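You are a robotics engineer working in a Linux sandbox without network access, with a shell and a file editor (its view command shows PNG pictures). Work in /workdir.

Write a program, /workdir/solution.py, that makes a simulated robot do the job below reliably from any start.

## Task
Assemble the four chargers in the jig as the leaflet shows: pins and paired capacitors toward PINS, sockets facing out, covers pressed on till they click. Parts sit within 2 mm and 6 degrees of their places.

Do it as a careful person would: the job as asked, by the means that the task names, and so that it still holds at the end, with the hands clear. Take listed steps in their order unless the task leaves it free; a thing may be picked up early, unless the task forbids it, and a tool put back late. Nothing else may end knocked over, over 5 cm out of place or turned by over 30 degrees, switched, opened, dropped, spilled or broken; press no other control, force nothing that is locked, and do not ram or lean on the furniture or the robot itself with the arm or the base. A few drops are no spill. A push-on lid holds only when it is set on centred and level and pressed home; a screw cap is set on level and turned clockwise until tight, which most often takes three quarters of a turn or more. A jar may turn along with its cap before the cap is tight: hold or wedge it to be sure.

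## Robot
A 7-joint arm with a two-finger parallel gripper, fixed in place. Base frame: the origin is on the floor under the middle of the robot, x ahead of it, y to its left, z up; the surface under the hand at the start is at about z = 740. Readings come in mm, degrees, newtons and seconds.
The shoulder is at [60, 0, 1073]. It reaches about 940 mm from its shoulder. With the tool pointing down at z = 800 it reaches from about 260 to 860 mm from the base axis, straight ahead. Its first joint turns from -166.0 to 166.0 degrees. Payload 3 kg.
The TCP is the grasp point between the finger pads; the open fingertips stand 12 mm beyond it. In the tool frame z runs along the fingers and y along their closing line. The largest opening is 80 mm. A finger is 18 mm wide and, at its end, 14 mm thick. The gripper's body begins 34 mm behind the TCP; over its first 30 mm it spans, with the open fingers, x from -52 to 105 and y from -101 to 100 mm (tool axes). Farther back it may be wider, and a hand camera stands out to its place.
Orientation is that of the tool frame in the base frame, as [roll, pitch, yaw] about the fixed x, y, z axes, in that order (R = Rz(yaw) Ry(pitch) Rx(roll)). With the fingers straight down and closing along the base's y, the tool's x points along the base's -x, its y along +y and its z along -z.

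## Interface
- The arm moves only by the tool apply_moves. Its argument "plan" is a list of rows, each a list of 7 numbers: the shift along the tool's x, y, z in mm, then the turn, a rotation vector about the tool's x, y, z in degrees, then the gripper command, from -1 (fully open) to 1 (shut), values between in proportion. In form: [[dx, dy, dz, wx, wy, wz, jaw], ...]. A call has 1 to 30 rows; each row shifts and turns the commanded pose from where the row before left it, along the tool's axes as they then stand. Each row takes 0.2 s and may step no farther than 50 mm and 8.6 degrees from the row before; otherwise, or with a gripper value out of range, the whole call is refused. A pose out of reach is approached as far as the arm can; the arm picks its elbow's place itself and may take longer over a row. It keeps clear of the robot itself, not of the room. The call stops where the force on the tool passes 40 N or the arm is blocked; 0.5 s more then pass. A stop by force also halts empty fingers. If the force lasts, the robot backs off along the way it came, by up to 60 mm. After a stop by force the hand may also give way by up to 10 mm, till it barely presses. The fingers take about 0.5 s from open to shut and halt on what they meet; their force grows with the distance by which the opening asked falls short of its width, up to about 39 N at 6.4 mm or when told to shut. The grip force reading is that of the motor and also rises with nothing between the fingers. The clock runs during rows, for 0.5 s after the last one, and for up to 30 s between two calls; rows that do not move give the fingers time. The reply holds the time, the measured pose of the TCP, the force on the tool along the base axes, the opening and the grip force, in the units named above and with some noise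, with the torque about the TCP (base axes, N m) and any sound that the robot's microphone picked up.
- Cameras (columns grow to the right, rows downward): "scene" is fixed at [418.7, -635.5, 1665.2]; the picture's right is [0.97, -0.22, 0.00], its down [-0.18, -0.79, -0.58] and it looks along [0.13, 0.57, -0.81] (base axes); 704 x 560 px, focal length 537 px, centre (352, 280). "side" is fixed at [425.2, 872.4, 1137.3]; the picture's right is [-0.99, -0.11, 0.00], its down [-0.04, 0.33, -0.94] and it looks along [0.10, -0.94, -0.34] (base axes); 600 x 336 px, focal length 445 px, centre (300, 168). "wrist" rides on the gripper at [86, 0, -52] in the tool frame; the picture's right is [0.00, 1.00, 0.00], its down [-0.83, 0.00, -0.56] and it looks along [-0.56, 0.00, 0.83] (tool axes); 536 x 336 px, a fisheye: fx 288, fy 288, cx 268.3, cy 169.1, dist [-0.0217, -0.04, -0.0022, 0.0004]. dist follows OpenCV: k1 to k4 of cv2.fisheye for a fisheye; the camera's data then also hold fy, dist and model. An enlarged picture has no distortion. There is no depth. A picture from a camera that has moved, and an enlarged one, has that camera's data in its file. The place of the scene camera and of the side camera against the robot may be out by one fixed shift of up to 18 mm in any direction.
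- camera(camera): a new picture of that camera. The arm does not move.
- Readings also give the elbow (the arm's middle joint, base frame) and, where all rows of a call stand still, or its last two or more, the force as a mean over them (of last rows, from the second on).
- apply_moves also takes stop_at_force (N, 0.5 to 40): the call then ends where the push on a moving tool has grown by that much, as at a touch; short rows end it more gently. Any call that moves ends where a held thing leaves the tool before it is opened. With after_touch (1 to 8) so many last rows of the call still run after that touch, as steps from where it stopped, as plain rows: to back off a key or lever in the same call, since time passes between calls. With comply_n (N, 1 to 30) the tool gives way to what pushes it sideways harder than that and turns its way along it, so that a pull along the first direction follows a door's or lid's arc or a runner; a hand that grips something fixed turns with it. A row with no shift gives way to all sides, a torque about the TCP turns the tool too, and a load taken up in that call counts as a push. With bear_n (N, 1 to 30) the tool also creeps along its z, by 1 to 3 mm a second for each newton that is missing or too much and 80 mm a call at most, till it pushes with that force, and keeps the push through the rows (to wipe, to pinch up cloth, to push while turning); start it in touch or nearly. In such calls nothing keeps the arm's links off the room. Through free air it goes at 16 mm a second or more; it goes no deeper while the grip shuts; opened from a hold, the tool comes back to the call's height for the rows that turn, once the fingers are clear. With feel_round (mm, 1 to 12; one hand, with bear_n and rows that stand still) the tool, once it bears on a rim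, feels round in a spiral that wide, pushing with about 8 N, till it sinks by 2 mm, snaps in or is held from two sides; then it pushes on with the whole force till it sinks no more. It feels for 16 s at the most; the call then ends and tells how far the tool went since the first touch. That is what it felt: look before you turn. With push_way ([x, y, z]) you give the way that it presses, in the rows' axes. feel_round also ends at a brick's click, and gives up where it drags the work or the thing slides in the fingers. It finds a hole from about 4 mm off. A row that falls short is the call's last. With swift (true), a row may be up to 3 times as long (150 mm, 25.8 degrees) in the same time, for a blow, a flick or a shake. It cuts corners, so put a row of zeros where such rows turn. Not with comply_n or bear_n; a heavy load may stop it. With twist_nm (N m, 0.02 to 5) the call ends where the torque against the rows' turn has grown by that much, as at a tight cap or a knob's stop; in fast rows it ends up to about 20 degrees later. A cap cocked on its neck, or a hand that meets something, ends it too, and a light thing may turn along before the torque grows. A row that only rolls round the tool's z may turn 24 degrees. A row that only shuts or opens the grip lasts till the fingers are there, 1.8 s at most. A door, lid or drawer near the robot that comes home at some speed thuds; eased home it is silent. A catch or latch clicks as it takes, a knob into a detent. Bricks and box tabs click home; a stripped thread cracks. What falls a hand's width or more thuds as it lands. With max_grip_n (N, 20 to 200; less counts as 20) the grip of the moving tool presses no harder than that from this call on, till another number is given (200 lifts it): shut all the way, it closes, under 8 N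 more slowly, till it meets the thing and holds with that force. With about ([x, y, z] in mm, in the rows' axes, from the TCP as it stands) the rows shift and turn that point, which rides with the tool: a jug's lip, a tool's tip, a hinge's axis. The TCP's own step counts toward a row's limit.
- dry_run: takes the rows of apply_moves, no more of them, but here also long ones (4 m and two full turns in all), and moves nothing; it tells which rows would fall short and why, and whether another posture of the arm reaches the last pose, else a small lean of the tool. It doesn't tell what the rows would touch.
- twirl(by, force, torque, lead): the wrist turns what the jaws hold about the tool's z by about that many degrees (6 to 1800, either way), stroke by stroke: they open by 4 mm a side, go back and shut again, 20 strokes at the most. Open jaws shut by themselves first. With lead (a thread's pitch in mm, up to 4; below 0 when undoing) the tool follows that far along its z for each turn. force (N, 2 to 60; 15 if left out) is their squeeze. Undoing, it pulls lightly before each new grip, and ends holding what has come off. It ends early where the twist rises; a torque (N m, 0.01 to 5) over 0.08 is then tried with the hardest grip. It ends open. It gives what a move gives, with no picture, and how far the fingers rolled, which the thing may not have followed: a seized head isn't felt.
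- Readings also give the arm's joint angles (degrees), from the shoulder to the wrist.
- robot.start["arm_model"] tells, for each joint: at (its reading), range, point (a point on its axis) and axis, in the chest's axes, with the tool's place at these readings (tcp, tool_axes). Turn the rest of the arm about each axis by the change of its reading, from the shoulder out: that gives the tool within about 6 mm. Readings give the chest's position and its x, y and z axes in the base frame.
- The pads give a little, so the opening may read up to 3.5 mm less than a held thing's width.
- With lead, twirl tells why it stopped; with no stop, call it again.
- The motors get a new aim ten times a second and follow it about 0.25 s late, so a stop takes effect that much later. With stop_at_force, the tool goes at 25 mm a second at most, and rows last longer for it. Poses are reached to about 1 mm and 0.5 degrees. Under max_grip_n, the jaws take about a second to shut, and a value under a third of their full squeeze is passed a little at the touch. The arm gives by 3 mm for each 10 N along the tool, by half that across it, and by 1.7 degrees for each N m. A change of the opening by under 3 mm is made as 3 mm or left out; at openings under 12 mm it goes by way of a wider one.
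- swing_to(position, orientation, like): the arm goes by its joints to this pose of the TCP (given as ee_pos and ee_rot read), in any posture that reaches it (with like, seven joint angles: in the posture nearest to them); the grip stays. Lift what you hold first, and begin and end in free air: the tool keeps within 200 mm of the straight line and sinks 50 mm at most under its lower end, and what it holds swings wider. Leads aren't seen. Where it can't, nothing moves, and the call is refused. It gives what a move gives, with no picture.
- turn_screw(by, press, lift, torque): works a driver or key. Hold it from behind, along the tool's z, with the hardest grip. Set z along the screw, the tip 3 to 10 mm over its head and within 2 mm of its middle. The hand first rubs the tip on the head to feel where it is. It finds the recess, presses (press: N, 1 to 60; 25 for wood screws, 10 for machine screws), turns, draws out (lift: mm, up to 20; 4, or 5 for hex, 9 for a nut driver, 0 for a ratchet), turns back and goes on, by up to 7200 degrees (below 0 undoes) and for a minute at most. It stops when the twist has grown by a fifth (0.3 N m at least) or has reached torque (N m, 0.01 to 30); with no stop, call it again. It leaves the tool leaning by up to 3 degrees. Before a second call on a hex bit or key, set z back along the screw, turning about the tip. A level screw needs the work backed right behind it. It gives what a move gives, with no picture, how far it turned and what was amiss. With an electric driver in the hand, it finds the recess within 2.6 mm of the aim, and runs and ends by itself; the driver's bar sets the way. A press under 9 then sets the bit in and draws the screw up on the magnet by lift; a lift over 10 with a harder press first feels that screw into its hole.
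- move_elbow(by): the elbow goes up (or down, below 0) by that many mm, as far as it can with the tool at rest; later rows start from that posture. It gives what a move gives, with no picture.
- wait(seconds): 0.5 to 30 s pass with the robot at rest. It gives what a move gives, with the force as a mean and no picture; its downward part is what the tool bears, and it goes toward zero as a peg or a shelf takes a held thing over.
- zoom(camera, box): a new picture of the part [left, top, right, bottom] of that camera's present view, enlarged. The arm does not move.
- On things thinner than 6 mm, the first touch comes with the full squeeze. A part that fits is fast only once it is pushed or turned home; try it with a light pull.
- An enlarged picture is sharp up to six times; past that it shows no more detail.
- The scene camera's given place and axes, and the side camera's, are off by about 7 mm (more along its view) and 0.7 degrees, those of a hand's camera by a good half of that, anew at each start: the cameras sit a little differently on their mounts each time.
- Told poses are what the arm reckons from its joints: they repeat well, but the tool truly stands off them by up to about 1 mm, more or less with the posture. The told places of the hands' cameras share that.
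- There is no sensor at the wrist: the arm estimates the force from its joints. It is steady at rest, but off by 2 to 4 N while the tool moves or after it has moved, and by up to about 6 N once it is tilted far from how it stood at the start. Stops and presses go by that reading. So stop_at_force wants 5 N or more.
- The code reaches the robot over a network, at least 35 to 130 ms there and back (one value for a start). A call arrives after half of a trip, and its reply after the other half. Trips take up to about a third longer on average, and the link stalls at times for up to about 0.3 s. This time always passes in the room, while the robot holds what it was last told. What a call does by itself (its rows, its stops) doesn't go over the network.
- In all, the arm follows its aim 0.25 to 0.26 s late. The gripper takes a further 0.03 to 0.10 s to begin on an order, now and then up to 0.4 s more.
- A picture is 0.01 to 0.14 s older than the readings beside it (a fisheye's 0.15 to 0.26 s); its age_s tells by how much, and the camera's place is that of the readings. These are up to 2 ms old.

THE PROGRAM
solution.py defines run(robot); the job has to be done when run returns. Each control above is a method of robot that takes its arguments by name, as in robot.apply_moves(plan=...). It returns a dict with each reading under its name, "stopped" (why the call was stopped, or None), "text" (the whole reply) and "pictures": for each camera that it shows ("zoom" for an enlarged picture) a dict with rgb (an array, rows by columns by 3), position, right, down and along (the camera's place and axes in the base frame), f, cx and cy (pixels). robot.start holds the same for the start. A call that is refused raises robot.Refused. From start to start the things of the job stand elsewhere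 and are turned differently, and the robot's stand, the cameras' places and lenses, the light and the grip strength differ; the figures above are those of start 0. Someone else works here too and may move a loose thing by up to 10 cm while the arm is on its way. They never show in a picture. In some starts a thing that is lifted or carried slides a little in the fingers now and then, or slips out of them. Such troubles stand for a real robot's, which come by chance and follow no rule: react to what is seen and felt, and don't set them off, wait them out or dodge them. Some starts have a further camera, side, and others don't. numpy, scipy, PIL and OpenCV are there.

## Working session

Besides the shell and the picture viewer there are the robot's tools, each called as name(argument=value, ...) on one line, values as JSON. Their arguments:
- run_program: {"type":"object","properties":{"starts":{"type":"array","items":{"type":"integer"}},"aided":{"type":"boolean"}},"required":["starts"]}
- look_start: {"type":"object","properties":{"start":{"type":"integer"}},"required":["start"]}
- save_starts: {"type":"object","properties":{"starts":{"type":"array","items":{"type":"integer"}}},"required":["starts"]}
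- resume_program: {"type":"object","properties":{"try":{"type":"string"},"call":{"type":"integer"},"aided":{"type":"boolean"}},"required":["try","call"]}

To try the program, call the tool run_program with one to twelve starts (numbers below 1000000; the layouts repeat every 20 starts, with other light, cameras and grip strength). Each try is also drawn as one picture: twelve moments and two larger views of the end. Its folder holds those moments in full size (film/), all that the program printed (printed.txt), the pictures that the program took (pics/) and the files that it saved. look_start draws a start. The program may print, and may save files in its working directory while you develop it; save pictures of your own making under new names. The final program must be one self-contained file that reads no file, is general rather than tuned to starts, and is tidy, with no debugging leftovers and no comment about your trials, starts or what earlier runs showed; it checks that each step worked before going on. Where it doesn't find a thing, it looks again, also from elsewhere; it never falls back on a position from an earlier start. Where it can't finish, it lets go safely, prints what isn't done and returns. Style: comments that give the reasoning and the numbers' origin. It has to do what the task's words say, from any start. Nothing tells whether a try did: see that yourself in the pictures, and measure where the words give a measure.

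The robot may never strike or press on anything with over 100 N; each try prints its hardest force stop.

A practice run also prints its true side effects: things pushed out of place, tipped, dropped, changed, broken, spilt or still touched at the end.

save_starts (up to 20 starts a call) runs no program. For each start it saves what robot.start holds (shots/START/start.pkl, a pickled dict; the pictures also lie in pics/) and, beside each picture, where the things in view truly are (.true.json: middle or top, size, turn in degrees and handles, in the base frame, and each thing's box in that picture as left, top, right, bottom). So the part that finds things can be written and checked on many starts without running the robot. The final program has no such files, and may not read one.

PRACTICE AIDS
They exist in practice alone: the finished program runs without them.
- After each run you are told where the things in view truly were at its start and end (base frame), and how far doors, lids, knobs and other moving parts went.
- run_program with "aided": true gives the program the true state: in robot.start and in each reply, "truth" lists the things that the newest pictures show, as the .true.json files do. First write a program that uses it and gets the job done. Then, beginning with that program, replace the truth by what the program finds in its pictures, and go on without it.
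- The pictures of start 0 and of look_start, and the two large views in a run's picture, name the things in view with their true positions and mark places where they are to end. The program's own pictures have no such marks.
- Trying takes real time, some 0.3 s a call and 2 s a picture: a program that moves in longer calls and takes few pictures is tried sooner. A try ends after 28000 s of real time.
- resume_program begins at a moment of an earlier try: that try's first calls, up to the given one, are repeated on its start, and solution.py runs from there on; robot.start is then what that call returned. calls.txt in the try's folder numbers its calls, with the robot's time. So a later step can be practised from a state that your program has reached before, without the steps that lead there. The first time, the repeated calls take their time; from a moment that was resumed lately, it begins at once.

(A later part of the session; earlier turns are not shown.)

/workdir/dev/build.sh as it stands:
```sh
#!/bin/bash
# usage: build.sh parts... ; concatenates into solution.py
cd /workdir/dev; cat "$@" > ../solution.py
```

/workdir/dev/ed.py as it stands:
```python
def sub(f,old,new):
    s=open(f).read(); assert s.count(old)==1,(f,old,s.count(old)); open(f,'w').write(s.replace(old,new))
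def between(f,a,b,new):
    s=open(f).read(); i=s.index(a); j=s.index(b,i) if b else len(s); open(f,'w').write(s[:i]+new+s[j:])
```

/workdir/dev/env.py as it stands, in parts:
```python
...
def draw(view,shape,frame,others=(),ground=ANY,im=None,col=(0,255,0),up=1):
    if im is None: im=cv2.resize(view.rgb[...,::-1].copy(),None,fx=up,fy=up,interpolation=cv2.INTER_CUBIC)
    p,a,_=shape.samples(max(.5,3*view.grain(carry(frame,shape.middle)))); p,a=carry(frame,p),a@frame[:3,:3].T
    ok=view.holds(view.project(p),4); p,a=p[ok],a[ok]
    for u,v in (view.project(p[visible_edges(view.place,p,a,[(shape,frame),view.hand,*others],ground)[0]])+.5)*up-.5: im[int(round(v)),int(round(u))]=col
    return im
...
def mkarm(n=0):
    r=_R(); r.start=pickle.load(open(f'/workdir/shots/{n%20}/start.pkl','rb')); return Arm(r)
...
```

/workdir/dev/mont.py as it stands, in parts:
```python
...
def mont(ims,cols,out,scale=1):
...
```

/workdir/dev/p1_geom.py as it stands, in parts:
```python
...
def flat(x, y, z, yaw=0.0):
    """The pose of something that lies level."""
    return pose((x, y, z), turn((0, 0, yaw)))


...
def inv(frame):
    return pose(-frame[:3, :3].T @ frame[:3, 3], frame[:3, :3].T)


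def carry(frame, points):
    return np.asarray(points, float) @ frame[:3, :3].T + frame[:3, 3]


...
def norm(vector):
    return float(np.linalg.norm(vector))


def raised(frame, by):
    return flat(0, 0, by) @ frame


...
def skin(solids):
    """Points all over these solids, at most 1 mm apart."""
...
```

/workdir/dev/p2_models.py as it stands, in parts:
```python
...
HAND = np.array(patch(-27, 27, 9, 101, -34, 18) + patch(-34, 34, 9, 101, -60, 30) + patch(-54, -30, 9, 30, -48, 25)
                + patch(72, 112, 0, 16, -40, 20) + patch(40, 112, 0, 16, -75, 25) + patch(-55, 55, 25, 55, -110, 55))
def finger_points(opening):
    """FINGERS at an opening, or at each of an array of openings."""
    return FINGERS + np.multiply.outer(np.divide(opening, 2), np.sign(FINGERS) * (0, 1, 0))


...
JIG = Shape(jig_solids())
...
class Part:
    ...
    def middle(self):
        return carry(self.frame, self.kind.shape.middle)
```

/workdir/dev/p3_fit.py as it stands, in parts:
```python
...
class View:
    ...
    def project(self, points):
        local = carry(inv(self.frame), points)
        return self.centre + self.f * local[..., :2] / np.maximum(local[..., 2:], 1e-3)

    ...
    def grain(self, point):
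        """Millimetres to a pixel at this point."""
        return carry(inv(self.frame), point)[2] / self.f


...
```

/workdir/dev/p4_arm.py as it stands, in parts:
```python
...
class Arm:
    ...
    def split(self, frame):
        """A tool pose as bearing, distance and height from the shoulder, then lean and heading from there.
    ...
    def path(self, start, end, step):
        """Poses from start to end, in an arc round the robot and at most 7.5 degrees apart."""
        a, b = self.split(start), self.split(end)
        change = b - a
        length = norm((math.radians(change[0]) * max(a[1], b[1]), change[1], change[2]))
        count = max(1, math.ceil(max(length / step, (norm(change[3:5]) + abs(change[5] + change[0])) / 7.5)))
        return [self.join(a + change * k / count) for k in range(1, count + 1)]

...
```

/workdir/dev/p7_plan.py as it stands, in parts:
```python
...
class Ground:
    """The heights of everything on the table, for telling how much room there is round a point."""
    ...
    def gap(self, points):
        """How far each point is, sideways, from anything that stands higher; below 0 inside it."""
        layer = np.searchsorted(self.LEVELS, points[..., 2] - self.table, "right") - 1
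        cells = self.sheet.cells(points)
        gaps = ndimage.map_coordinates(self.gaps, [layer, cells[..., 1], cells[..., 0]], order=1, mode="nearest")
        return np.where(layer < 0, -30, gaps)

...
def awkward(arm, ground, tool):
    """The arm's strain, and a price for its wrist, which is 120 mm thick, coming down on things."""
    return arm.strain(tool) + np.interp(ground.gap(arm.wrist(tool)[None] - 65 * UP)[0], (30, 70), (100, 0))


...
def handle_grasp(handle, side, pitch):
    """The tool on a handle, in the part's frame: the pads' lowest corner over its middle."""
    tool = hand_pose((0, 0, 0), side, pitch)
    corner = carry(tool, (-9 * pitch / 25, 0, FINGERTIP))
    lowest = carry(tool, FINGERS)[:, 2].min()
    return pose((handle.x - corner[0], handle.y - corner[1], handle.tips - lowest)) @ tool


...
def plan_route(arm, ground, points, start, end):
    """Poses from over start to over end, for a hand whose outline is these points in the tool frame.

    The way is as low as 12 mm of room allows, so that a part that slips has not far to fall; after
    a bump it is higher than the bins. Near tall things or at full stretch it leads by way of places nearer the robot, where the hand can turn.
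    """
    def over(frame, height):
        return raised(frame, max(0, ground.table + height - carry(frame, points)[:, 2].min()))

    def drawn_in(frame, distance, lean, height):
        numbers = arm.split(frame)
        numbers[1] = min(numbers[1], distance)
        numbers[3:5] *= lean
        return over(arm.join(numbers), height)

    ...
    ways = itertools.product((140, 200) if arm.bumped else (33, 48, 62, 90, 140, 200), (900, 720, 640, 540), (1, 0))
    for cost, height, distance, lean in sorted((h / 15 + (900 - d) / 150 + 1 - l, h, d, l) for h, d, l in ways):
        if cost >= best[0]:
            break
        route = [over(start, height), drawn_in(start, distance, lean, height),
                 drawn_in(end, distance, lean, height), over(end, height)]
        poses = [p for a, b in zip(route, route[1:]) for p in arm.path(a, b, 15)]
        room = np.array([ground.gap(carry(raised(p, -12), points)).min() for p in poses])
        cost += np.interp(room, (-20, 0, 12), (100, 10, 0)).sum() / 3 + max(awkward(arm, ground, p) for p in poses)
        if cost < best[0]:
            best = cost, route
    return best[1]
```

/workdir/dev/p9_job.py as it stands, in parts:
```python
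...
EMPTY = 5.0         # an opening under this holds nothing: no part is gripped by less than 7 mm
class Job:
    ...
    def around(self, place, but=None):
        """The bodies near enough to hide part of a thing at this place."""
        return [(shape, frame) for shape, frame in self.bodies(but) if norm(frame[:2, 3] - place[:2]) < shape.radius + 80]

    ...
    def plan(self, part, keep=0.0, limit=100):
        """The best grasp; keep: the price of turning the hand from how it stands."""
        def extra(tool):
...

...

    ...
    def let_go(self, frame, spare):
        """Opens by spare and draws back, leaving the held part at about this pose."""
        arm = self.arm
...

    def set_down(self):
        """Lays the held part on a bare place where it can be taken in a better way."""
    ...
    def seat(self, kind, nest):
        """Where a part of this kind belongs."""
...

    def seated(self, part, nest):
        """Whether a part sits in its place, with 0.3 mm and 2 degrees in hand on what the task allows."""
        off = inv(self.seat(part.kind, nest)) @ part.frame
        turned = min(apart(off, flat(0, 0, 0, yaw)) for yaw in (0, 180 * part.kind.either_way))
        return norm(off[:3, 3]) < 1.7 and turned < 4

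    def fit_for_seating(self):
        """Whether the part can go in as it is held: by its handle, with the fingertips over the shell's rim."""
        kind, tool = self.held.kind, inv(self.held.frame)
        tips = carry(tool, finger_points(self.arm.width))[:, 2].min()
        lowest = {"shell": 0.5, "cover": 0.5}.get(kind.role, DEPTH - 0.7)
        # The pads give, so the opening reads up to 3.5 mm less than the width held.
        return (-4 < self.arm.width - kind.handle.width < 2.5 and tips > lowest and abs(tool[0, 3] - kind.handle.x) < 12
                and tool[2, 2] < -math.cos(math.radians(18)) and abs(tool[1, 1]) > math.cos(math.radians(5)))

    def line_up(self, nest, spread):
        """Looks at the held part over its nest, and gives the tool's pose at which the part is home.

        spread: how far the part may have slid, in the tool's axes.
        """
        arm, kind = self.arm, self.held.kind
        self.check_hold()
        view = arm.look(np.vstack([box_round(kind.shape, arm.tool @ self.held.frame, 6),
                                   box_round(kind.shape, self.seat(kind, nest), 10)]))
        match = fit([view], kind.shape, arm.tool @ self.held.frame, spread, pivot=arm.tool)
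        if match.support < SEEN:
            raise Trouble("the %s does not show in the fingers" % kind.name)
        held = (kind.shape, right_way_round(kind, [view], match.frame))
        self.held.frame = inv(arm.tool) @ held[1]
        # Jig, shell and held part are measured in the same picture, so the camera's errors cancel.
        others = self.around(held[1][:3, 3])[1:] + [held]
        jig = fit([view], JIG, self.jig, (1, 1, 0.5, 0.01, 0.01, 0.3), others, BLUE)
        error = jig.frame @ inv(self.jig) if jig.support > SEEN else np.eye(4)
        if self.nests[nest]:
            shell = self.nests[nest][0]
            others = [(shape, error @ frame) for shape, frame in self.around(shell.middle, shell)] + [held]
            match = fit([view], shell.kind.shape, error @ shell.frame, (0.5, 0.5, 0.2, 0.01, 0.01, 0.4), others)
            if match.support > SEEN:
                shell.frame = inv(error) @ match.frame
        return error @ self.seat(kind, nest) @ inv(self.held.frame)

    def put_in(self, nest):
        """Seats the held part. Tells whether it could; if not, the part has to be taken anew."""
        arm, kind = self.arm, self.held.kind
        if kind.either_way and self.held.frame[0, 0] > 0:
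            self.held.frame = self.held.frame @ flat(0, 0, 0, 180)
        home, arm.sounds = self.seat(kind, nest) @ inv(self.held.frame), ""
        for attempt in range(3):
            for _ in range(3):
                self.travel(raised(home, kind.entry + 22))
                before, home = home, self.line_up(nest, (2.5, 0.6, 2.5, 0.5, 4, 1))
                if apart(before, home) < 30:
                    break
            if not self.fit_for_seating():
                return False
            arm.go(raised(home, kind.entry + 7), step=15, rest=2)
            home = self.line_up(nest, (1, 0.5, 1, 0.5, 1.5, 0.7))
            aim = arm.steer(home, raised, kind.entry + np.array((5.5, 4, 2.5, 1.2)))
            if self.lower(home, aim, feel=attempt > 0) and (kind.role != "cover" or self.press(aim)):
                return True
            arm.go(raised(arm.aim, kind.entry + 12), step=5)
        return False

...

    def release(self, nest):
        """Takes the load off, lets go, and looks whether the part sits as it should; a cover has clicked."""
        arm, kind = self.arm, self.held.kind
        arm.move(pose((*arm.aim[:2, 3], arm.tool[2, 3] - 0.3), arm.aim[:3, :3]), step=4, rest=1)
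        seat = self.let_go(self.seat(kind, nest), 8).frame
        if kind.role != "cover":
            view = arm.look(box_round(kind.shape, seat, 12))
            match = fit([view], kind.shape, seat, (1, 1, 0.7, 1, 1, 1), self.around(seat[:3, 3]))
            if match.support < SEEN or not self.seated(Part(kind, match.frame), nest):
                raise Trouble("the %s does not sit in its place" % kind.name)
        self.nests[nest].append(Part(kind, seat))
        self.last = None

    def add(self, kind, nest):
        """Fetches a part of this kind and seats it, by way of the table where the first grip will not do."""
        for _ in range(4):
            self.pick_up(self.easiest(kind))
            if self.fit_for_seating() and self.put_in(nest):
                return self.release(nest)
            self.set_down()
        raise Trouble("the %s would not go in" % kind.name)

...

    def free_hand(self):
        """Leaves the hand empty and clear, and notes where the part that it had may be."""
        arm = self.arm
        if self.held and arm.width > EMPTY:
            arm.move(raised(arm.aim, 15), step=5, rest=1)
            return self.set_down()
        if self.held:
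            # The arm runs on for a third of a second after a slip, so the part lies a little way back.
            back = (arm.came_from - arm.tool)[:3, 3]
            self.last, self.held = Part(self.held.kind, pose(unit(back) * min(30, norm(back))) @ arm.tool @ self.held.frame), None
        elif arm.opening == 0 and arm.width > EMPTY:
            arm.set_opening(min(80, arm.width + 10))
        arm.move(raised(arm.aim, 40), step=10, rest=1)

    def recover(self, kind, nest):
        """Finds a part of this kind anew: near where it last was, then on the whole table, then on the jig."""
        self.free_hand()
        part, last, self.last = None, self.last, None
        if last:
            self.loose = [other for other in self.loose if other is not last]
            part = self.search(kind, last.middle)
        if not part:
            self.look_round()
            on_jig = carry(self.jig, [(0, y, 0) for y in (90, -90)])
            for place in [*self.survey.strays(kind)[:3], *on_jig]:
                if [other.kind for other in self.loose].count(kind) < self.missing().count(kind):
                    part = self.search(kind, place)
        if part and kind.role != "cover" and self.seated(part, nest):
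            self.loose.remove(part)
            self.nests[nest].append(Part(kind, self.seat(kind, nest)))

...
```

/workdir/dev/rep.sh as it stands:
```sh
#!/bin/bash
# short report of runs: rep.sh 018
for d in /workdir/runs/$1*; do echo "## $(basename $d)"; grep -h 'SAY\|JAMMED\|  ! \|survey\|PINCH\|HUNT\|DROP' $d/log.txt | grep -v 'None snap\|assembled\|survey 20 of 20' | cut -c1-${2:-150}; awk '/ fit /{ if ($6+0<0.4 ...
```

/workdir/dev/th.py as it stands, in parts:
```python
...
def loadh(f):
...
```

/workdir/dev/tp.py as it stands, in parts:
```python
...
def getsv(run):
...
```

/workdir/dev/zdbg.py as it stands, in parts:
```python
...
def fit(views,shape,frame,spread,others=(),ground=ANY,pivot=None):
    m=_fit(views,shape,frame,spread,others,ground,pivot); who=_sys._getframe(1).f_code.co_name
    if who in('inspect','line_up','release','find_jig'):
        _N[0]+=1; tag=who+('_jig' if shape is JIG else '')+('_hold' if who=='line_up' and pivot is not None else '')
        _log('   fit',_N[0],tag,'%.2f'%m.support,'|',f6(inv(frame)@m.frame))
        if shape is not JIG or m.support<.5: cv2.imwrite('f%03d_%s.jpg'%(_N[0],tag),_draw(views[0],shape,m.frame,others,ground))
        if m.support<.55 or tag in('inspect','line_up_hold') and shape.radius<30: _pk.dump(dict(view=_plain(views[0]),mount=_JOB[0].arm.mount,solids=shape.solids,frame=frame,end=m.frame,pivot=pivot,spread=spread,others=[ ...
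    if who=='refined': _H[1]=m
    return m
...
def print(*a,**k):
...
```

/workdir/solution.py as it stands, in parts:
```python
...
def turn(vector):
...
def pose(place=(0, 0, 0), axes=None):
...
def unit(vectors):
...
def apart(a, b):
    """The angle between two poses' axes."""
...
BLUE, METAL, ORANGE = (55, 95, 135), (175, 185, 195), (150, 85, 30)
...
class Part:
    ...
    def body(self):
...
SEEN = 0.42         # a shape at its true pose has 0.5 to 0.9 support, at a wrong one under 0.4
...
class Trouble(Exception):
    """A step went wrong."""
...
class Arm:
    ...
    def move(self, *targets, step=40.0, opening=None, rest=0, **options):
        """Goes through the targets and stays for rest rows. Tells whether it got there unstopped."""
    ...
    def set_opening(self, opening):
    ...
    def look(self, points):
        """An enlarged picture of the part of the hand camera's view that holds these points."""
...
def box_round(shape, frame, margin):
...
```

View /workdir/pics/a.png

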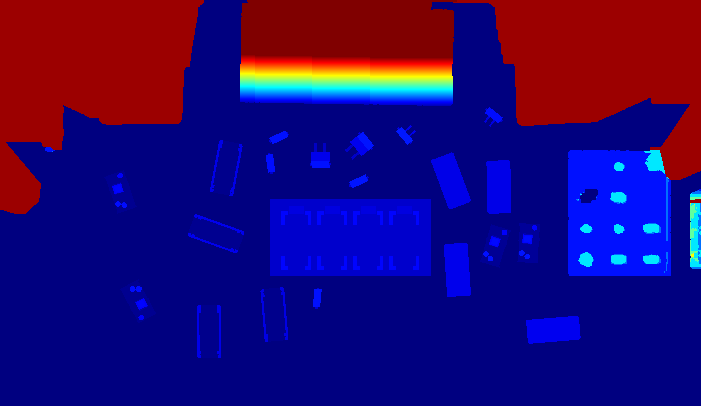

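```bash
cd /workdir/dev; cat > t12.py <<'E'
from tp import *
arm=mkarm(3); jig,sheet,fx,top,parts=getsv('025_start103')
p=min(parts,key=lambda p:norm(p.middle[:2]-(452,182))); G=Ground(sheet,[(JIG,jig)]+[q.body for q in parts if q is not p],fx)
for side in (0,180):
  T=p.frame@handle_grasp(p.kind.handle,side,-12); H=inv(T)@p.frame
  if H[0,0]>0: H=H@flat(0,0,0,180)
  home=jig@flat(0,108,0)@inv(H)
  pts=np.vstack([HAND,finger_points(45),carry(H,p.kind.skin[::len(p.kind.skin)//200])])
  R=plan_route(arm,G,pts,raised(T,12),raised(home,29))
  print(side,arm.split(T),arm.split(home),[r[:3,3].round() for r in R])
  for h in (33,48,62,90):
    R2=[raised(r,max(0,G.table+h-carry(r,pts)[:,2].min())) for r in (raised(T,12),raised(home,29))]
    poses=arm.path(*R2,15); print(h,np.array([G.gap(carry(raised(q,-12),pts)).min() for q in poses]).round(),max(awkward(arm,G,q) for q in poses))
E
python3 t12.py
```

```text
0 [  24.91  430.38 -317.03    4.11   11.27  159.97] [  14.22  559.27 -305.99   -2.94  -11.63  -14.18] [array([450., 181., 847.]), array([450., 181., 847.]), array([602., 137., 847.]), array([602., 137., 847.])]
33 [310. 108. 101.  90.  85.  87.  69.  69.  69.  62.  54.  47.  42.  37.  35.  37.  33.  37.  34. 111. 117. 131. 259. 252. 249. 244. 240. 236.] 12.370276011307505
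48 [310. 315. 320. 308. 296. 287. 285. 284. 284. 279. 273. 270. 269. 269. 270. 274. 281. 285. 283. 282. 279. 272. 267. 260. 255. 254. 250. 246.] 11.084386425222661
62 [310. 315. 320. 308. 296. 287. 285. 284. 284. 279. 273. 273. 272. 273. 274. 279. 286. 295. 295. 294. 293. 286. 279. 272. 267. 262. 258. 251.] 8.954390480747197
90 [316. 320. 325. 318. 305. 294. 289. 287. 285. 281. 290. 331. 329. 326. 320. 315. 310. 305. 302. 299. 296. 295. 291. 287. 283. 279. 278. 274.] 4.427970150772378
180 [  24.75  433.63 -317.03   -4.08  -11.29  -19.87] [  14.22  559.27 -305.99   -2.94  -11.63  -14.18] [array([454., 182., 847.]), array([454., 182., 857.]), array([602., 137., 857.]), array([602., 137., 847.])]
33 [356. 347. 338. 327. 314. 301. 289. 276. 263. 249. 236.] 27.348534732280168
48 [356. 347. 338. 329. 317. 304. 291. 277. 265. 257. 246.] 26.62306933740979
62 [356. 347. 338. 329. 319. 305. 292. 279. 266. 259. 251.] 25.317458938956744
90 [356. 347. 338. 329. 321. 312. 304. 297. 289. 283. 274.] 15.676869943199357
```

```bash
cd /workdir/dev; cp -r /workdir/dev/p[1-9]_*.py /tmp/ 2>/dev/null; mkdir -p v025; cp p[1-9]_*.py v025/; python3 - <<'E'
exec(open('ed.py').read())
sub('p7_plan.py','''        cost += np.interp(room, (-20, 0, 12), (100, 10, 0)).sum() / 3 + max(awkward(arm, ground, p) for p in poses)
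''','''        cost += np.interp(room, (-20, 0, 12), (100, 10, 0)).sum() / 3
        # A way is not blamed for a strain that its ends have anyway.
        cost += max(awkward(arm, ground, p) for p in [start, end] + poses)
''')
sub('p7_plan.py','''    The way is as low as 12 mm of room allows, so that a part that slips has not far to fall; after
    a bump it is higher than the bins. Near tall things or at full stretch it leads by way of places nearer the robot, where the hand can turn.
''','''    The way is as low as 12 mm of room allows, so that a part that slips has not far to fall; after
    a bump it is higher than the bins. Near tall things or at full stretch it leads by way of places
    nearer the robot, where the hand can turn.
''')
between('p9_job.py','''    def seated(self, part, nest):''','''    def fit_for_seating''','''    def seated(self, part, nest):
        """Whether a part is down in its place and level; guides, ribs and slots then hold it within 1 mm."""
        off = inv(self.seat(part.kind, nest)) @ part.frame
        turned = min(apart(off, flat(0, 0, 0, yaw)) for yaw in (0, 180 * part.kind.either_way))
        return norm(off[:2, 3]) < 2 and abs(off[2, 3]) < 1.4 and turned < 4

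''')
between('p9_job.py','''        # Jig, shell and held part are measured in the same picture''','''    def put_in''','''        return self.camera_error(view, nest, held) @ self.seat(kind, nest) @ inv(self.held.frame)

    def camera_error(self, view, nest, body):
        """How far a view has the jig from where it is; also measures the nest's shell. body hides some of both.

        A part is measured against these two in the same picture, so the camera's errors cancel.
        """
        jig = fit([view], JIG, self.jig, (1, 1, 0.5, 0.01, 0.01, 0.3), self.around(body[1][:3, 3])[1:] + [body], BLUE)
        error = jig.frame @ inv(self.jig) if jig.support > SEEN else np.eye(4)
        if self.nests[nest]:
            shell = self.nests[nest][0]
            others = [(shape, error @ frame) for shape, frame in self.around(shell.middle, shell)] + [body]
            match = fit([view], shell.kind.shape, error @ shell.frame, (0.5, 0.5, 0.2, 0.01, 0.01, 0.4), others)
            if match.support > SEEN:
                shell.frame = inv(error) @ match.frame
        return error

''')
between('p9_job.py','''    def release(self, nest):''','''    def add(self''','''    def release(self, nest):
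        """Takes the load off, lets go, and looks whether the part sits as it should; a cover has clicked."""
        arm, kind = self.arm, self.held.kind
        # On a board, one finger opens across the shell's wall, so it is first lifted 1 mm clear of that.
        rise = 1.0 if kind.role == "board" else -0.3
        arm.move(pose((*arm.aim[:2, 3], arm.tool[2, 3] + rise), arm.aim[:3, :3]), step=4, rest=1)
        part = self.let_go(self.seat(kind, nest), 8)
        if kind.role != "cover":
            view = arm.look(box_round(kind.shape, part.frame, 25))
            error = self.camera_error(view, nest, part.body)
            match = fit([view], kind.shape, error @ part.frame, (1, 1, 0.7, 1, 1, 1), self.around(part.middle))
            if match.support < SEEN or not self.seated(Part(kind, inv(error) @ match.frame), nest):
                raise Trouble("the %s does not sit in its place" % kind.name)
        self.nests[nest].append(part)
        self.last = None

''')
between('p9_job.py','''    def free_hand(self):''','''    def recover(self''','''    def free_hand(self):
        """Leaves the hand empty and clear, and notes where the part that it had may be."""
        arm = self.arm
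        if self.held:
            # The arm runs on for a third of a second after a slip, so the part lies a little way back.
            back = (arm.came_from - arm.tool)[:3, 3]
            fallen = Part(self.held.kind, pose(unit(back) * min(30, norm(back))) @ arm.tool @ self.held.frame)
            arm.move(rest=4)                # fingers that have lost their part need a moment to shut
            if arm.width > EMPTY:
                arm.move(raised(arm.aim, 15), step=5, rest=1)
                return self.set_down()
            self.last, self.held = fallen, None
        elif arm.opening == 0 and arm.width > EMPTY:
            arm.set_opening(min(80, arm.width + 10))
        arm.move(raised(arm.aim, 40), step=10, rest=1)

''')
sub('zdbg.py','''    if who in('inspect','line_up','release','find_jig'):''','''    if who in('inspect','line_up','release','find_jig','camera_error','review'):''')
sub('zdbg.py','''        if shape is not JIG or m.support<.5: cv2''','''        if who!='camera_error' or m.support<.5: cv2''')
E
cat > zdrop.py <<'E'

# ---- forced drops (development only) ----
class _Dropper:
    def __init__(s,robot):
        s.r=robot; s.rng=np.random.default_rng(int(abs(robot.start['pictures']['wrist']['rgb'].astype(int).sum()))%2**31); s.done=set(); s.plan={}
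    def __getattr__(s,k): return getattr(s.r,k)
    def apply_moves(s,plan,**o):
        j=_JOB[0]; f=_sys._getframe(1); names=[]
        while f: names.append(f.f_code.co_name); f=f.f_back
        key=sum(map(len,j.nests))
        if j.held and key not in s.done and not o and j.arm.opening==0:
            far=sum(norm(r[:3]) for r in plan)
            p=DROP_P if 'travel' in names and far>60 else DROP_NEAR if 'put_in' in names and 'travel' not in names and 'press' not in names else 0
            if s.rng.random()<p:
                s.done.add(key); moving=[i for i,r in enumerate(plan) if norm(r[:3])>0]or[0]; k=int(s.rng.choice(moving[len(moving)//3:]))
                rows=[list(r) for r in plan[:k+2]]
                for r in rows[k:]: r[6]=1-min(80,j.arm.width+5)/40
                s.r.apply_moves(plan=rows); r=s.r.apply_moves(plan=[[0,0,0,0,0,0,1]]*3); _CALL[0]+=1
                r['stopped']='DROP forced'; return r
        return s.r.apply_moves(plan=plan,**o)
DROP_P,DROP_NEAR=.55,.04
_run=run
def run(robot): _run(_Dropper(robot))
E
./build.sh p[1-9]_*.py zdbg.py zdrop.py; python3 -m pyflakes /workdir/solution.py 2>/dev/null | head
```

```text
(no output)
```

run_program(starts=[111,112,113,115])

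```text
start 111: the program ran to its end; ended at 3194 s after 1378 calls; force stops 0; side effects: none; picture: runs/026_start111/film.png
truly, at the start (base frame, mm): white lower shell middle [596.0, -336.0, 747.0], turned -121.0 degrees; charger board middle [701.0, -117.0, 749.0], turned 9.0 degrees; flat pin block middle [585.0, -517.0, 749.0], turned -87.0 degrees; white socket block middle [517.0, -216.0, 749.0], turned 148.0 degrees; white lower shell middle [607.0, -78.0, 747.0], turned -36.0 degrees; charger board middle [51.0, -617.0, 749.0], turned -132.0 degrees; flat pin block middle [344.0, -376.0, 749.0], turned 136.0 degrees; white socket block middle [394.0, -632.0, 749.0], turned 71.0 degrees; black lower shell middle [708.0, -450.0, 747.0], turned -48.0 degrees; charger board middle [783.0, -251.0, 749.0], turned -39.0 degrees; round pin block middle [491.0, -655.0, 749.0], turned 128.0 degrees; black socket block middle [308.0, -413.0, 749.0], turned -22.0 degrees; black lower shell middle [695.0, -310.0, 747.0], turned -125.0 degrees; charger board middle [234.0, -754.0, 749.0], turned 0.0 degrees; round pin block middle [562.0, -606.0, 749.0], turned -103.0 degrees; black socket block middle [384.0, -264.0, 749.0], turned -158.0 degrees
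truly, at the end (base frame, mm): white lower shell middle [436.0, -413.0, 757.0], turned -135.0 degrees; charger board middle [548.0, -331.0, 749.0], turned 42.0 degrees; flat pin block middle [525.0, -400.0, 762.0], turned -135.0 degrees; white socket block middle [403.0, -381.0, 762.0], turned 45.0 degrees; white lower shell middle [487.0, -362.0, 757.0], turned -135.0 degrees; charger board middle [487.0, -362.0, 761.0], turned -135.0 degrees; flat pin block middle [474.0, -451.0, 762.0], turned -135.0 degrees; white socket block middle [455.0, -330.0, 762.0], turned 45.0 degrees; black lower shell middle [334.0, -514.0, 757.0], turned -135.0 degrees; charger board middle [385.0, -464.0, 761.0], turned -135.0 degrees; round pin block middle [491.0, -655.0, 749.0], turned 128.0 degrees; black socket block middle [308.0, -413.0, 749.0], turned -22.0 degrees; black lower shell middle [385.0, -464.0, 757.0], turned -135.0 degrees; charger board middle [436.0, -413.0, 761.0], turned -134.0 degrees; round pin block middle [431.0, -509.0, 762.0], turned -135.0 degrees; black socket block middle [353.0, -431.0, 762.0], turned 45.0 degrees
Nest 1: the white shell is not where it was.
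Nest 3: the arm was stopped: DROP forced.
Nest 3: the arm was stopped: stopped in row 3: the held thing left the tool; the commanded pose is now the measured one.
Nest 4: the arm was stopped: DROP forced.
Nest 1: the arm was stopped: DROP forced.
Nest 2: the arm was stopped: DROP forced.
Nest 2: the fingers missed the board.
Nest 2: the fingers missed the board.
Nest 2: the fingers missed the board.
Nest 3: the arm was stopped: stopped in row 4: the held thing left the tool; the commanded pose is now the measured one.
Nest 3: the arm was stopped: DROP forced.
Nest 4: no board can be seen.
Nest 4: the fingers missed the board.
Nest 4: the fingers missed the board.
Nest 4: the fingers missed the board.
Nest 4: no board can be seen.
Nest 4: the fingers missed the board.
Nest 4: the fingers missed the board.
Nest 4: the fingers missed the board.
Nest 2: the arm was stopped: DROP forced.
Nest 1: the arm was stopped: DROP forced.
Nest 1: the arm was stopped: DROP forced.
Nest 2: the arm was stopped: DROP forced.
Nest 3: the arm was stopped: DROP forced.
Nest 1: assembled.
Nest 2: assembled.
Nest 3: assembled.
Nest 4: not done, it lacks board, round pin block, black socket block, black cover.

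start 112: the program ran to its end; ended at 1816 s after 947 calls; force stops 0; side effects: none; picture: runs/026_start112/film.png
truly, at the start (base frame, mm): white lower shell middle [542.0, 186.0, 747.0], turned -70.0 degrees; charger board middle [419.0, 331.0, 749.0], turned 35.0 degrees; flat pin block middle [848.0, -344.0, 749.0], turned 105.0 degrees; white socket block middle [492.0, -182.0, 749.0], turned -92.0 degrees; white lower shell middle [424.0, -59.0, 747.0], turned -29.0 degrees; charger board middle [582.0, -447.0, 749.0], turned -88.0 degrees; flat pin block middle [753.0, -37.0, 749.0], turned -84.0 degrees; white socket block middle [732.0, -115.0, 749.0], turned 153.0 degrees; black lower shell middle [754.0, 158.0, 747.0], turned -80.0 degrees; charger board middle [671.0, 243.0, 749.0], turned -1.0 degrees; round pin block middle [814.0, -50.0, 749.0], turned -151.0 degrees; black socket block middle [776.0, -224.0, 749.0], turned 50.0 degrees; black lower shell middle [671.0, 365.0, 747.0], turned 124.0 degrees; charger board middle [733.0, -385.0, 749.0], turned -86.0 degrees; round pin block middle [800.0, -149.0, 749.0], turned 177.0 degrees; black socket block middle [765.0, 91.0, 749.0], turned -18.0 degrees
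truly, at the end (base frame, mm): white lower shell middle [600.0, 38.0, 757.0], turned -90.0 degrees; charger board middle [600.0, -177.0, 761.0], turned -90.0 degrees; flat pin block middle [654.0, -33.0, 762.0], turned -90.0 degrees; white socket block middle [555.0, -33.0, 762.0], turned 90.0 degrees; white lower shell middle [600.0, -33.0, 757.0], turned -90.0 degrees; charger board middle [601.0, 37.0, 761.0], turned -90.0 degrees; flat pin block middle [654.0, 38.0, 762.0], turned -90.0 degrees; white socket block middle [555.0, 38.0, 762.0], turned 90.0 degrees; black lower shell middle [600.0, -105.0, 757.0], turned -90.0 degrees; charger board middle [600.0, -105.0, 761.0], turned -90.0 degrees; round pin block middle [664.0, -105.0, 762.0], turned -90.0 degrees; black socket block middle [555.0, -106.0, 762.0], turned 90.0 degrees; black lower shell middle [600.0, -177.0, 757.0], turned 90.0 degrees; charger board middle [600.0, -33.0, 761.0], turned -90.0 degrees; round pin block middle [664.0, -177.0, 762.0], turned -90.0 degrees; black socket block middle [554.0, -177.0, 762.0], turned 90.0 degrees
Nest 1: the arm was stopped: DROP forced.
Nest 2: the arm was stopped: DROP forced.
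Nest 4: the arm was stopped: DROP forced.
Nest 2: the arm was stopped: DROP forced.
Nest 3: the arm was stopped: DROP forced.
Nest 4: the arm was stopped: DROP forced.
Nest 2: the arm was stopped: DROP forced.
Nest 4: the arm was stopped: DROP forced.
Nest 1: the arm was stopped: DROP forced.
Nest 2: the arm was stopped: DROP forced.
Nest 3: the arm was stopped: DROP forced.
Nest 4: the arm was stopped: DROP forced.
Nest 1: assembled.
Nest 2: assembled.
Nest 3: assembled.
Nest 4: assembled.

start 113: the program ran to its end; ended at 2982 s after 1308 calls; force stops 0; side effects: none; picture: runs/026_start113/film.png
truly, at the start (base frame, mm): white lower shell middle [555.0, 156.0, 747.0], turned -89.0 degrees; charger board middle [433.0, 119.0, 749.0], turned -53.0 degrees; flat pin block middle [459.0, -36.0, 749.0], turned -13.0 degrees; white socket block middle [755.0, 8.0, 749.0], turned -99.0 degrees; white lower shell middle [480.0, 416.0, 747.0], turned -77.0 degrees; charger board middle [437.0, -444.0, 749.0], turned -101.0 degrees; flat pin block middle [781.0, -237.0, 749.0], turned -114.0 degrees; white socket block middle [629.0, -297.0, 749.0], turned -171.0 degrees; black lower shell middle [773.0, 120.0, 747.0], turned -68.0 degrees; charger board middle [754.0, 308.0, 749.0], turned -83.0 degrees; round pin block middle [729.0, -73.0, 749.0], turned -24.0 degrees; black socket block middle [741.0, 231.0, 749.0], turned -88.0 degrees; black lower shell middle [630.0, 286.0, 747.0], turned -72.0 degrees; charger board middle [683.0, -445.0, 749.0], turned 139.0 degrees; round pin block middle [815.0, -105.0, 749.0], turned -54.0 degrees; black socket block middle [706.0, -4.0, 749.0], turned -164.0 degrees
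truly, at the end (base frame, mm): white lower shell middle [529.0, 364.0, 757.0], turned -50.0 degrees; charger board middle [601.0, -177.0, 761.0], turned -90.0 degrees; flat pin block middle [459.0, -36.0, 749.0], turned -13.0 degrees; white socket block middle [755.0, 8.0, 749.0], turned -99.0 degrees; white lower shell middle [540.0, 366.0, 747.0], turned -50.0 degrees; charger board middle [601.0, -106.0, 761.0], turned -90.0 degrees; flat pin block middle [781.0, -237.0, 749.0], turned -114.0 degrees; white socket block middle [629.0, -297.0, 749.0], turned -171.0 degrees; black lower shell middle [601.0, -177.0, 757.0], turned 90.0 degrees; charger board middle [652.0, 126.0, 749.0], turned 85.0 degrees; round pin block middle [665.0, -177.0, 762.0], turned -90.0 degrees; black socket block middle [555.0, -106.0, 762.0], turned 90.0 degrees; black lower shell middle [601.0, -106.0, 757.0], turned 90.0 degrees; charger board middle [600.0, 39.0, 759.0], turned -90.0 degrees; round pin block middle [665.0, -106.0, 762.0], turned -90.0 degrees; black socket block middle [555.0, -177.0, 762.0], turned 90.0 degrees
Nest 1: the arm was stopped: DROP forced.
Nest 2: the arm was stopped: DROP forced.
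Nest 2: the white shell is not where it was.
Nest 2: the white shell is not where it was.
Nest 2: the white shell is not where it was.
Nest 2: the white shell is not where it was.
Nest 2: the white shell is not where it was.
Nest 2: the white shell is not where it was.
Nest 2: the white shell is not where it was.
Nest 4: the arm was stopped: DROP forced.
Nest 4: the arm was stopped: stopped in row 6: the held thing left the tool; the commanded pose is now the measured one.
Nest 1: the arm was stopped: DROP forced.
Nest 1: the board does not sit in its place.
Nest 1: the board does not sit in its place.
Nest 1: the board does not sit in its place.
Nest 1: the board does not sit in its place.
Nest 1: the board does not sit in its place.
Nest 1: the board does not sit in its place.
Nest 1: the board does not sit in its place.
Nest 4: the arm was stopped: DROP forced.
Nest 3: the arm was stopped: DROP forced.
Nest 4: the arm was stopped: DROP forced.
Nest 3: the arm was stopped: DROP forced.
Nest 4: the arm was stopped: DROP forced.
Nest 4: the arm was stopped: DROP forced.
Nest 1: not done, it lacks board, flat pin block, white socket block, white cover.
Nest 2: not done, it lacks white shell, board, flat pin block, white socket block, white cover.
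Nest 3: assembled.
Nest 4: assembled.

start 115: the program ran to its end; ended at 6440 s after 2863 calls; force stops 0; side effects: none; picture: runs/026_start115/film.png
truly, at the start (base frame, mm): white lower shell middle [494.0, 28.0, 747.0], turned 106.0 degrees; charger board middle [676.0, 246.0, 749.0], turned 63.0 degrees; flat pin block middle [474.0, -87.0, 749.0], turned 158.0 degrees; white socket block middle [837.0, -250.0, 749.0], turned 94.0 degrees; white lower shell middle [502.0, 166.0, 747.0], turned 118.0 degrees; charger board middle [505.0, -545.0, 749.0], turned -79.0 degrees; flat pin block middle [789.0, -225.0, 749.0], turned -103.0 degrees; white socket block middle [596.0, -420.0, 749.0], turned -35.0 degrees; black lower shell middle [730.0, -34.0, 747.0], turned 19.0 degrees; charger board middle [749.0, 106.0, 749.0], turned -4.0 degrees; round pin block middle [803.0, -156.0, 749.0], turned 172.0 degrees; black socket block middle [620.0, -368.0, 749.0], turned 34.0 degrees; black lower shell middle [642.0, 101.0, 747.0], turned -67.0 degrees; charger board middle [711.0, -563.0, 749.0], turned -84.0 degrees; round pin block middle [720.0, -187.0, 749.0], turned 107.0 degrees; black socket block middle [820.0, 120.0, 749.0], turned 19.0 degrees
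truly, at the end (base frame, mm): white lower shell middle [600.0, -133.0, 757.0], turned 90.0 degrees; charger board middle [600.0, -133.0, 761.0], turned -90.0 degrees; flat pin block middle [654.0, -133.0, 762.0], turned -90.0 degrees; white socket block middle [837.0, -250.0, 749.0], turned 94.0 degrees; white lower shell middle [600.0, -62.0, 757.0], turned -90.0 degrees; charger board middle [600.0, -62.0, 761.0], turned -90.0 degrees; flat pin block middle [654.0, -62.0, 762.0], turned -90.0 degrees; white socket block middle [616.0, -165.0, 769.0], turned -87.0 degrees; black lower shell middle [600.0, -278.0, 757.0], turned -90.0 degrees; charger board middle [600.0, -206.0, 761.0], turned -90.0 degrees; round pin block middle [664.0, -278.0, 762.0], turned -90.0 degrees; black socket block middle [555.0, -205.0, 762.0], turned 90.0 degrees; black lower shell middle [600.0, -206.0, 757.0], turned -90.0 degrees; charger board middle [601.0, -278.0, 761.0], turned -90.0 degrees; round pin block middle [664.0, -206.0, 762.0], turned -90.0 degrees; black socket block middle [554.0, -278.0, 762.0], turned 90.0 degrees
Nest 1: the white shell is not where it was.
Nest 1: the arm was stopped: DROP forced.
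Nest 4: the arm was stopped: DROP forced.
Nest 1: the arm was stopped: DROP forced.
Nest 2: the arm was stopped: DROP forced.
Nest 3: the arm was stopped: DROP forced.
Nest 4: the arm was stopped: DROP forced.
Nest 1: the arm was stopped: DROP forced.
Nest 2: the arm was stopped: DROP forced.
Nest 3: the arm was stopped: DROP forced.
Nest 4: the arm was stopped: DROP forced.
Nest 1: the arm was stopped: DROP forced.
Nest 1: the white socket block cannot be reached.
Nest 1: the white socket block cannot be reached.
Nest 1: the white socket block cannot be reached.
Nest 1: the white socket block cannot be reached.
Nest 1: the white socket block cannot be reached.
Nest 1: the white socket block cannot be reached.
Nest 1: the white socket block cannot be reached.
Nest 2: the white socket block cannot be reached.
Nest 2: the white socket block cannot be reached.
Nest 2: the white socket block cannot be reached.
Nest 2: the white socket block cannot be reached.
Nest 2: the white socket block cannot be reached.
Nest 2: the white socket block cannot be reached.
Nest 2: the white socket block cannot be reached.
Nest 2: the white socket block cannot be reached.
Nest 4: the arm was stopped: DROP forced.
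Nest 3: the arm was stopped: DROP forced.
Nest 3: the black cover would not go in.
Nest 4: the arm was stopped: DROP forced.
Nest 4: the black cover would not go in.
Nest 4: the black cover would not go in.
Nest 4: the black cover would not go in.
Nest 4: the black cover would not go in.
Nest 4: the black cover would not go in.
Nest 4: the black cover would not go in.
Nest 4: the black cover would not go in.
Nest 1: not done, it lacks white socket block, white cover.
Nest 2: not done, it lacks white socket block, white cover.
Nest 3: assembled.
Nest 4: not done, it lacks black cover.
```

```bash
cd /workdir/dev; ./rep.sh 026_start111 140 | sed -n 1,60p | grep -v 'the arm was stopped\|force on the tool changed'
```

```text
## 026_start111
[63 104] SAY Nest 1: the white shell is not where it was.
[74 130] HUNT 1 white shell 5 views ('off', array([-80.,  49.,  -3.]), 'up', array([-0., -0.,  1.])) 0.77 61s
[129 233]   ! DROP forced   0.0 [ 458. -447.  803.]
[146 267] HUNT 2 black shell 5 views ('off', array([28.,  0., 16.]), 'up', array([ 0.26, -0.26,  0.93])) 0.81 18s
[156 303]   ! stopped in row 3: the held thing left the tool; th thud  0.0 [ 385. -464.  830.]
[173 334] HUNT 3 black shell 5 views ('off', array([45., -2., 17.]), 'up', array([-0.15, -0.15,  0.98])) 0.84 16s
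[199 418]  PINCH [ 708. -449.  747.] price 21 at [39.  1. 17.] line 0 pitch 0 roll -6 w 47
[207 438]   ! DROP forced   0.0 [ 684. -299.  790.]
[221 470] HUNT 4 black shell 4 views ('off', array([ 13., -26.,  -3.]), 'up', array([-0.01,  0.  ,  1.  ])) 0.80 9s
[254 524]   ! DROP forced   0.0 [ 374. -476.  804.]
[271 559] HUNT 5 board 5 views ('off', array([-21., -20.,  18.]), 'up', array([0.2 , 0.19, 0.96])) 0.76 23s
[273 595]  PINCH [ 333. -511.  768.] price 19 at [-2.  7. 23.] line 83 pitch 12 roll 0 w 69
[321 674]   ! DROP forced   0.0 [ 553. -318.  809.]
[339 712] HUNT 6 board 5 views ('off', array([14., 12.,  5.]), 'up', array([-0.14,  0.19,  0.97])) 0.49 56s
[345 750] SAY Nest 2: the fingers missed the board.
[362 784] HUNT 7 board 5 views None 0.52 46s
[404 859] survey 14 of 15 ['board']
[419 903] HUNT 8 board 5 views ('off', array([75., 49.,  6.]), 'up', array([0.05, 0.22, 0.98])) 0.44 116s
[426 947] SAY Nest 2: the fingers missed the board.
[442 976] HUNT 9 board 5 views ('off', array([ 1., -4., 12.]), 'up', array([0.23, 0.08, 0.97])) 0.45 38s
[448 1016] SAY Nest 2: the fingers missed the board.
[465 1050] HUNT 10 board 5 views None 0.51 52s
[507 1125] survey 14 of 15 ['board']
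[522 1165] HUNT 11 board 5 views None 0.50 44s
[538 1227] HUNT 12 board 5 views None 0.30 63s
[564 1306]  PINCH [ 783. -250.  750.] price 17 at [-3.  1. 24.] line 82 pitch 0 roll 0 w 69
[571 1316]   ! stopped in row 4: the held thing left the tool; th   0.0 [ 709. -234.  795.]
[581 1338] HUNT 13 board 4 views ('off', array([-37.,  13.,   0.]), 'up', array([-0., -0.,  1.])) 0.80 6s
[590 1354]   ! DROP forced   0.0 [ 448. -434.  810.]
[608 1394] HUNT 14 board 5 views ('off', array([ 48., -13.,  15.]), 'up', array([ 0.25, -0.25,  0.94])) 0.73 17s
[632 1442] SAY Nest 4: no board can be seen.
[673 1483] survey 12 of 13 ['board']
[684 1518] HUNT 15 board 5 views ('off', array([37., 13., 24.]), 'up', array([-0.06, -0.04,  1.  ])) 0.45 41s
[690 1563] SAY Nest 4: the fingers missed the board.
[701 1585] HUNT 16 board 5 views None 0.49 43s
[742 1659] survey 12 of 13 ['board']
[753 1694] HUNT 17 board 5 views ('off', array([71., 42., 13.]), 'up', array([-0.09, -0.12,  0.99])) 0.46 46s
[758 1732] SAY Nest 4: the fingers missed the board.
[770 1761] HUNT 18 board 5 views ('off', array([ 2.,  2., 12.]), 'up', array([-0.12, -0.1 ,  0.99])) 0.49 48s
[776 1804] SAY Nest 4: the fingers missed the board.
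[787 1828] HUNT 19 board 5 views None 0.50 39s
[828 1902] survey 12 of 13 ['board']
[839 1937] HUNT 20 board 5 views None 0.47 49s
[850 1994] HUNT 21 board 5 views None 0.38 48s
[850 1994] SAY Nest 4: no board can be seen.
[892 2070] survey 12 of 13 ['board']
[903 2105] HUNT 22 board 5 views ('off', array([73., 44.,  9.]), 'up', array([-0.11,  0.06,  0.99])) 0.46 44s
[908 2143] SAY Nest 4: the fingers missed the board.
[920 2172] HUNT 23 board 5 views None 0.50 79s
[961 2246] survey 12 of 13 ['board']
[972 2289] HUNT 24 board 5 views ('off', array([70., 40., 14.]), 'up', array([-0.24, -0.34,  0.91])) 0.42 91s
```

```bash
cd /workdir/dev; python3 - <<'E'
from th import *
ims=[]
for run,n in (('026_start111',6),('026_start113',2),('026_start113',3)):
    D,V,kind,sheet,B=loadh(glob.glob(f'/workdir/runs/{run}*/hunt{n}.pkl')[0]); F=D['found']; P=D['at'][:3,3]
    for v in V[:3]:
        im=draw(v,kind.shape,F,B,BLUE,up=2); c=v.project(carry(F,kind.shape.middle))*2+.5; h=2*80/v.grain(P); size=400
        ims.append(cv2.warpAffine(im,np.array([[size/2/h,0,size/2-c[0]*size/2/h],[0,size/2/h,size/2-c[1]*size/2/h]]),(size,size),flags=cv2.INTER_AREA))
mont(ims,3,'/workdir/pics/a.png')
E
./rep.sh 026_start113 140 | sed -n 1,22p | grep -v 'the arm was stopped\|force on the tool changed'
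```

```text
## 026_start113
[71 112]   ! DROP forced   0.0 [601.  38. 794.]
[88 150] HUNT 1 white shell 5 views ('off', array([ 10., -30.,  10.]), 'up', array([-0.  ,  0.15,  0.99])) 0.81 33s
[90 178]  PINCH [602.  37. 761.] price 16 at [-0.  0. 19.] line 0 pitch 0 roll 6 w 46
[122 219]   ! DROP forced   0.0 [599.  -5. 805.]
[139 252] HUNT 2 white shell 5 views ('off', array([-0., 20., 17.]), 'up', array([-0.  , -0.35,  0.94])) 0.74 17s
[141 286]  PINCH [590.  44. 767.] price 19 at [ 1.  1. 17.] line 0 pitch 0 roll -12 w 47
[154 315] SAY Nest 2: the white shell is not where it was.
[171 349] HUNT 3 white shell 5 views ('off', array([ 2., -1.,  6.]), 'up', array([ 0.22, -0.26,  0.94])) 0.79 12s
[173 383]  PINCH [530. 366. 757.] price 19 at [ 0.  1. 17.] line -0 pitch 0 roll -12 w 47
[186 408] SAY Nest 2: the white shell is not where it was.
[203 443] HUNT 4 white shell 5 views ('off', array([ 1., -1.,  7.]), 'up', array([ 0.22, -0.27,  0.94])) 0.80 14s
[205 476]  PINCH [530. 366. 757.] price 19 at [ 1.  1. 17.] line 0 pitch 0 roll -12 w 47
[218 502] SAY Nest 2: the white shell is not where it was.
[235 536] HUNT 5 white shell 5 views ('off', array([ 1., -1.,  7.]), 'up', array([ 0.22, -0.27,  0.94])) 0.80 12s
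[237 570]  PINCH [530. 366. 758.] price 19 at [ 1.  1. 17.] line 0 pitch 0 roll -12 w 47
```

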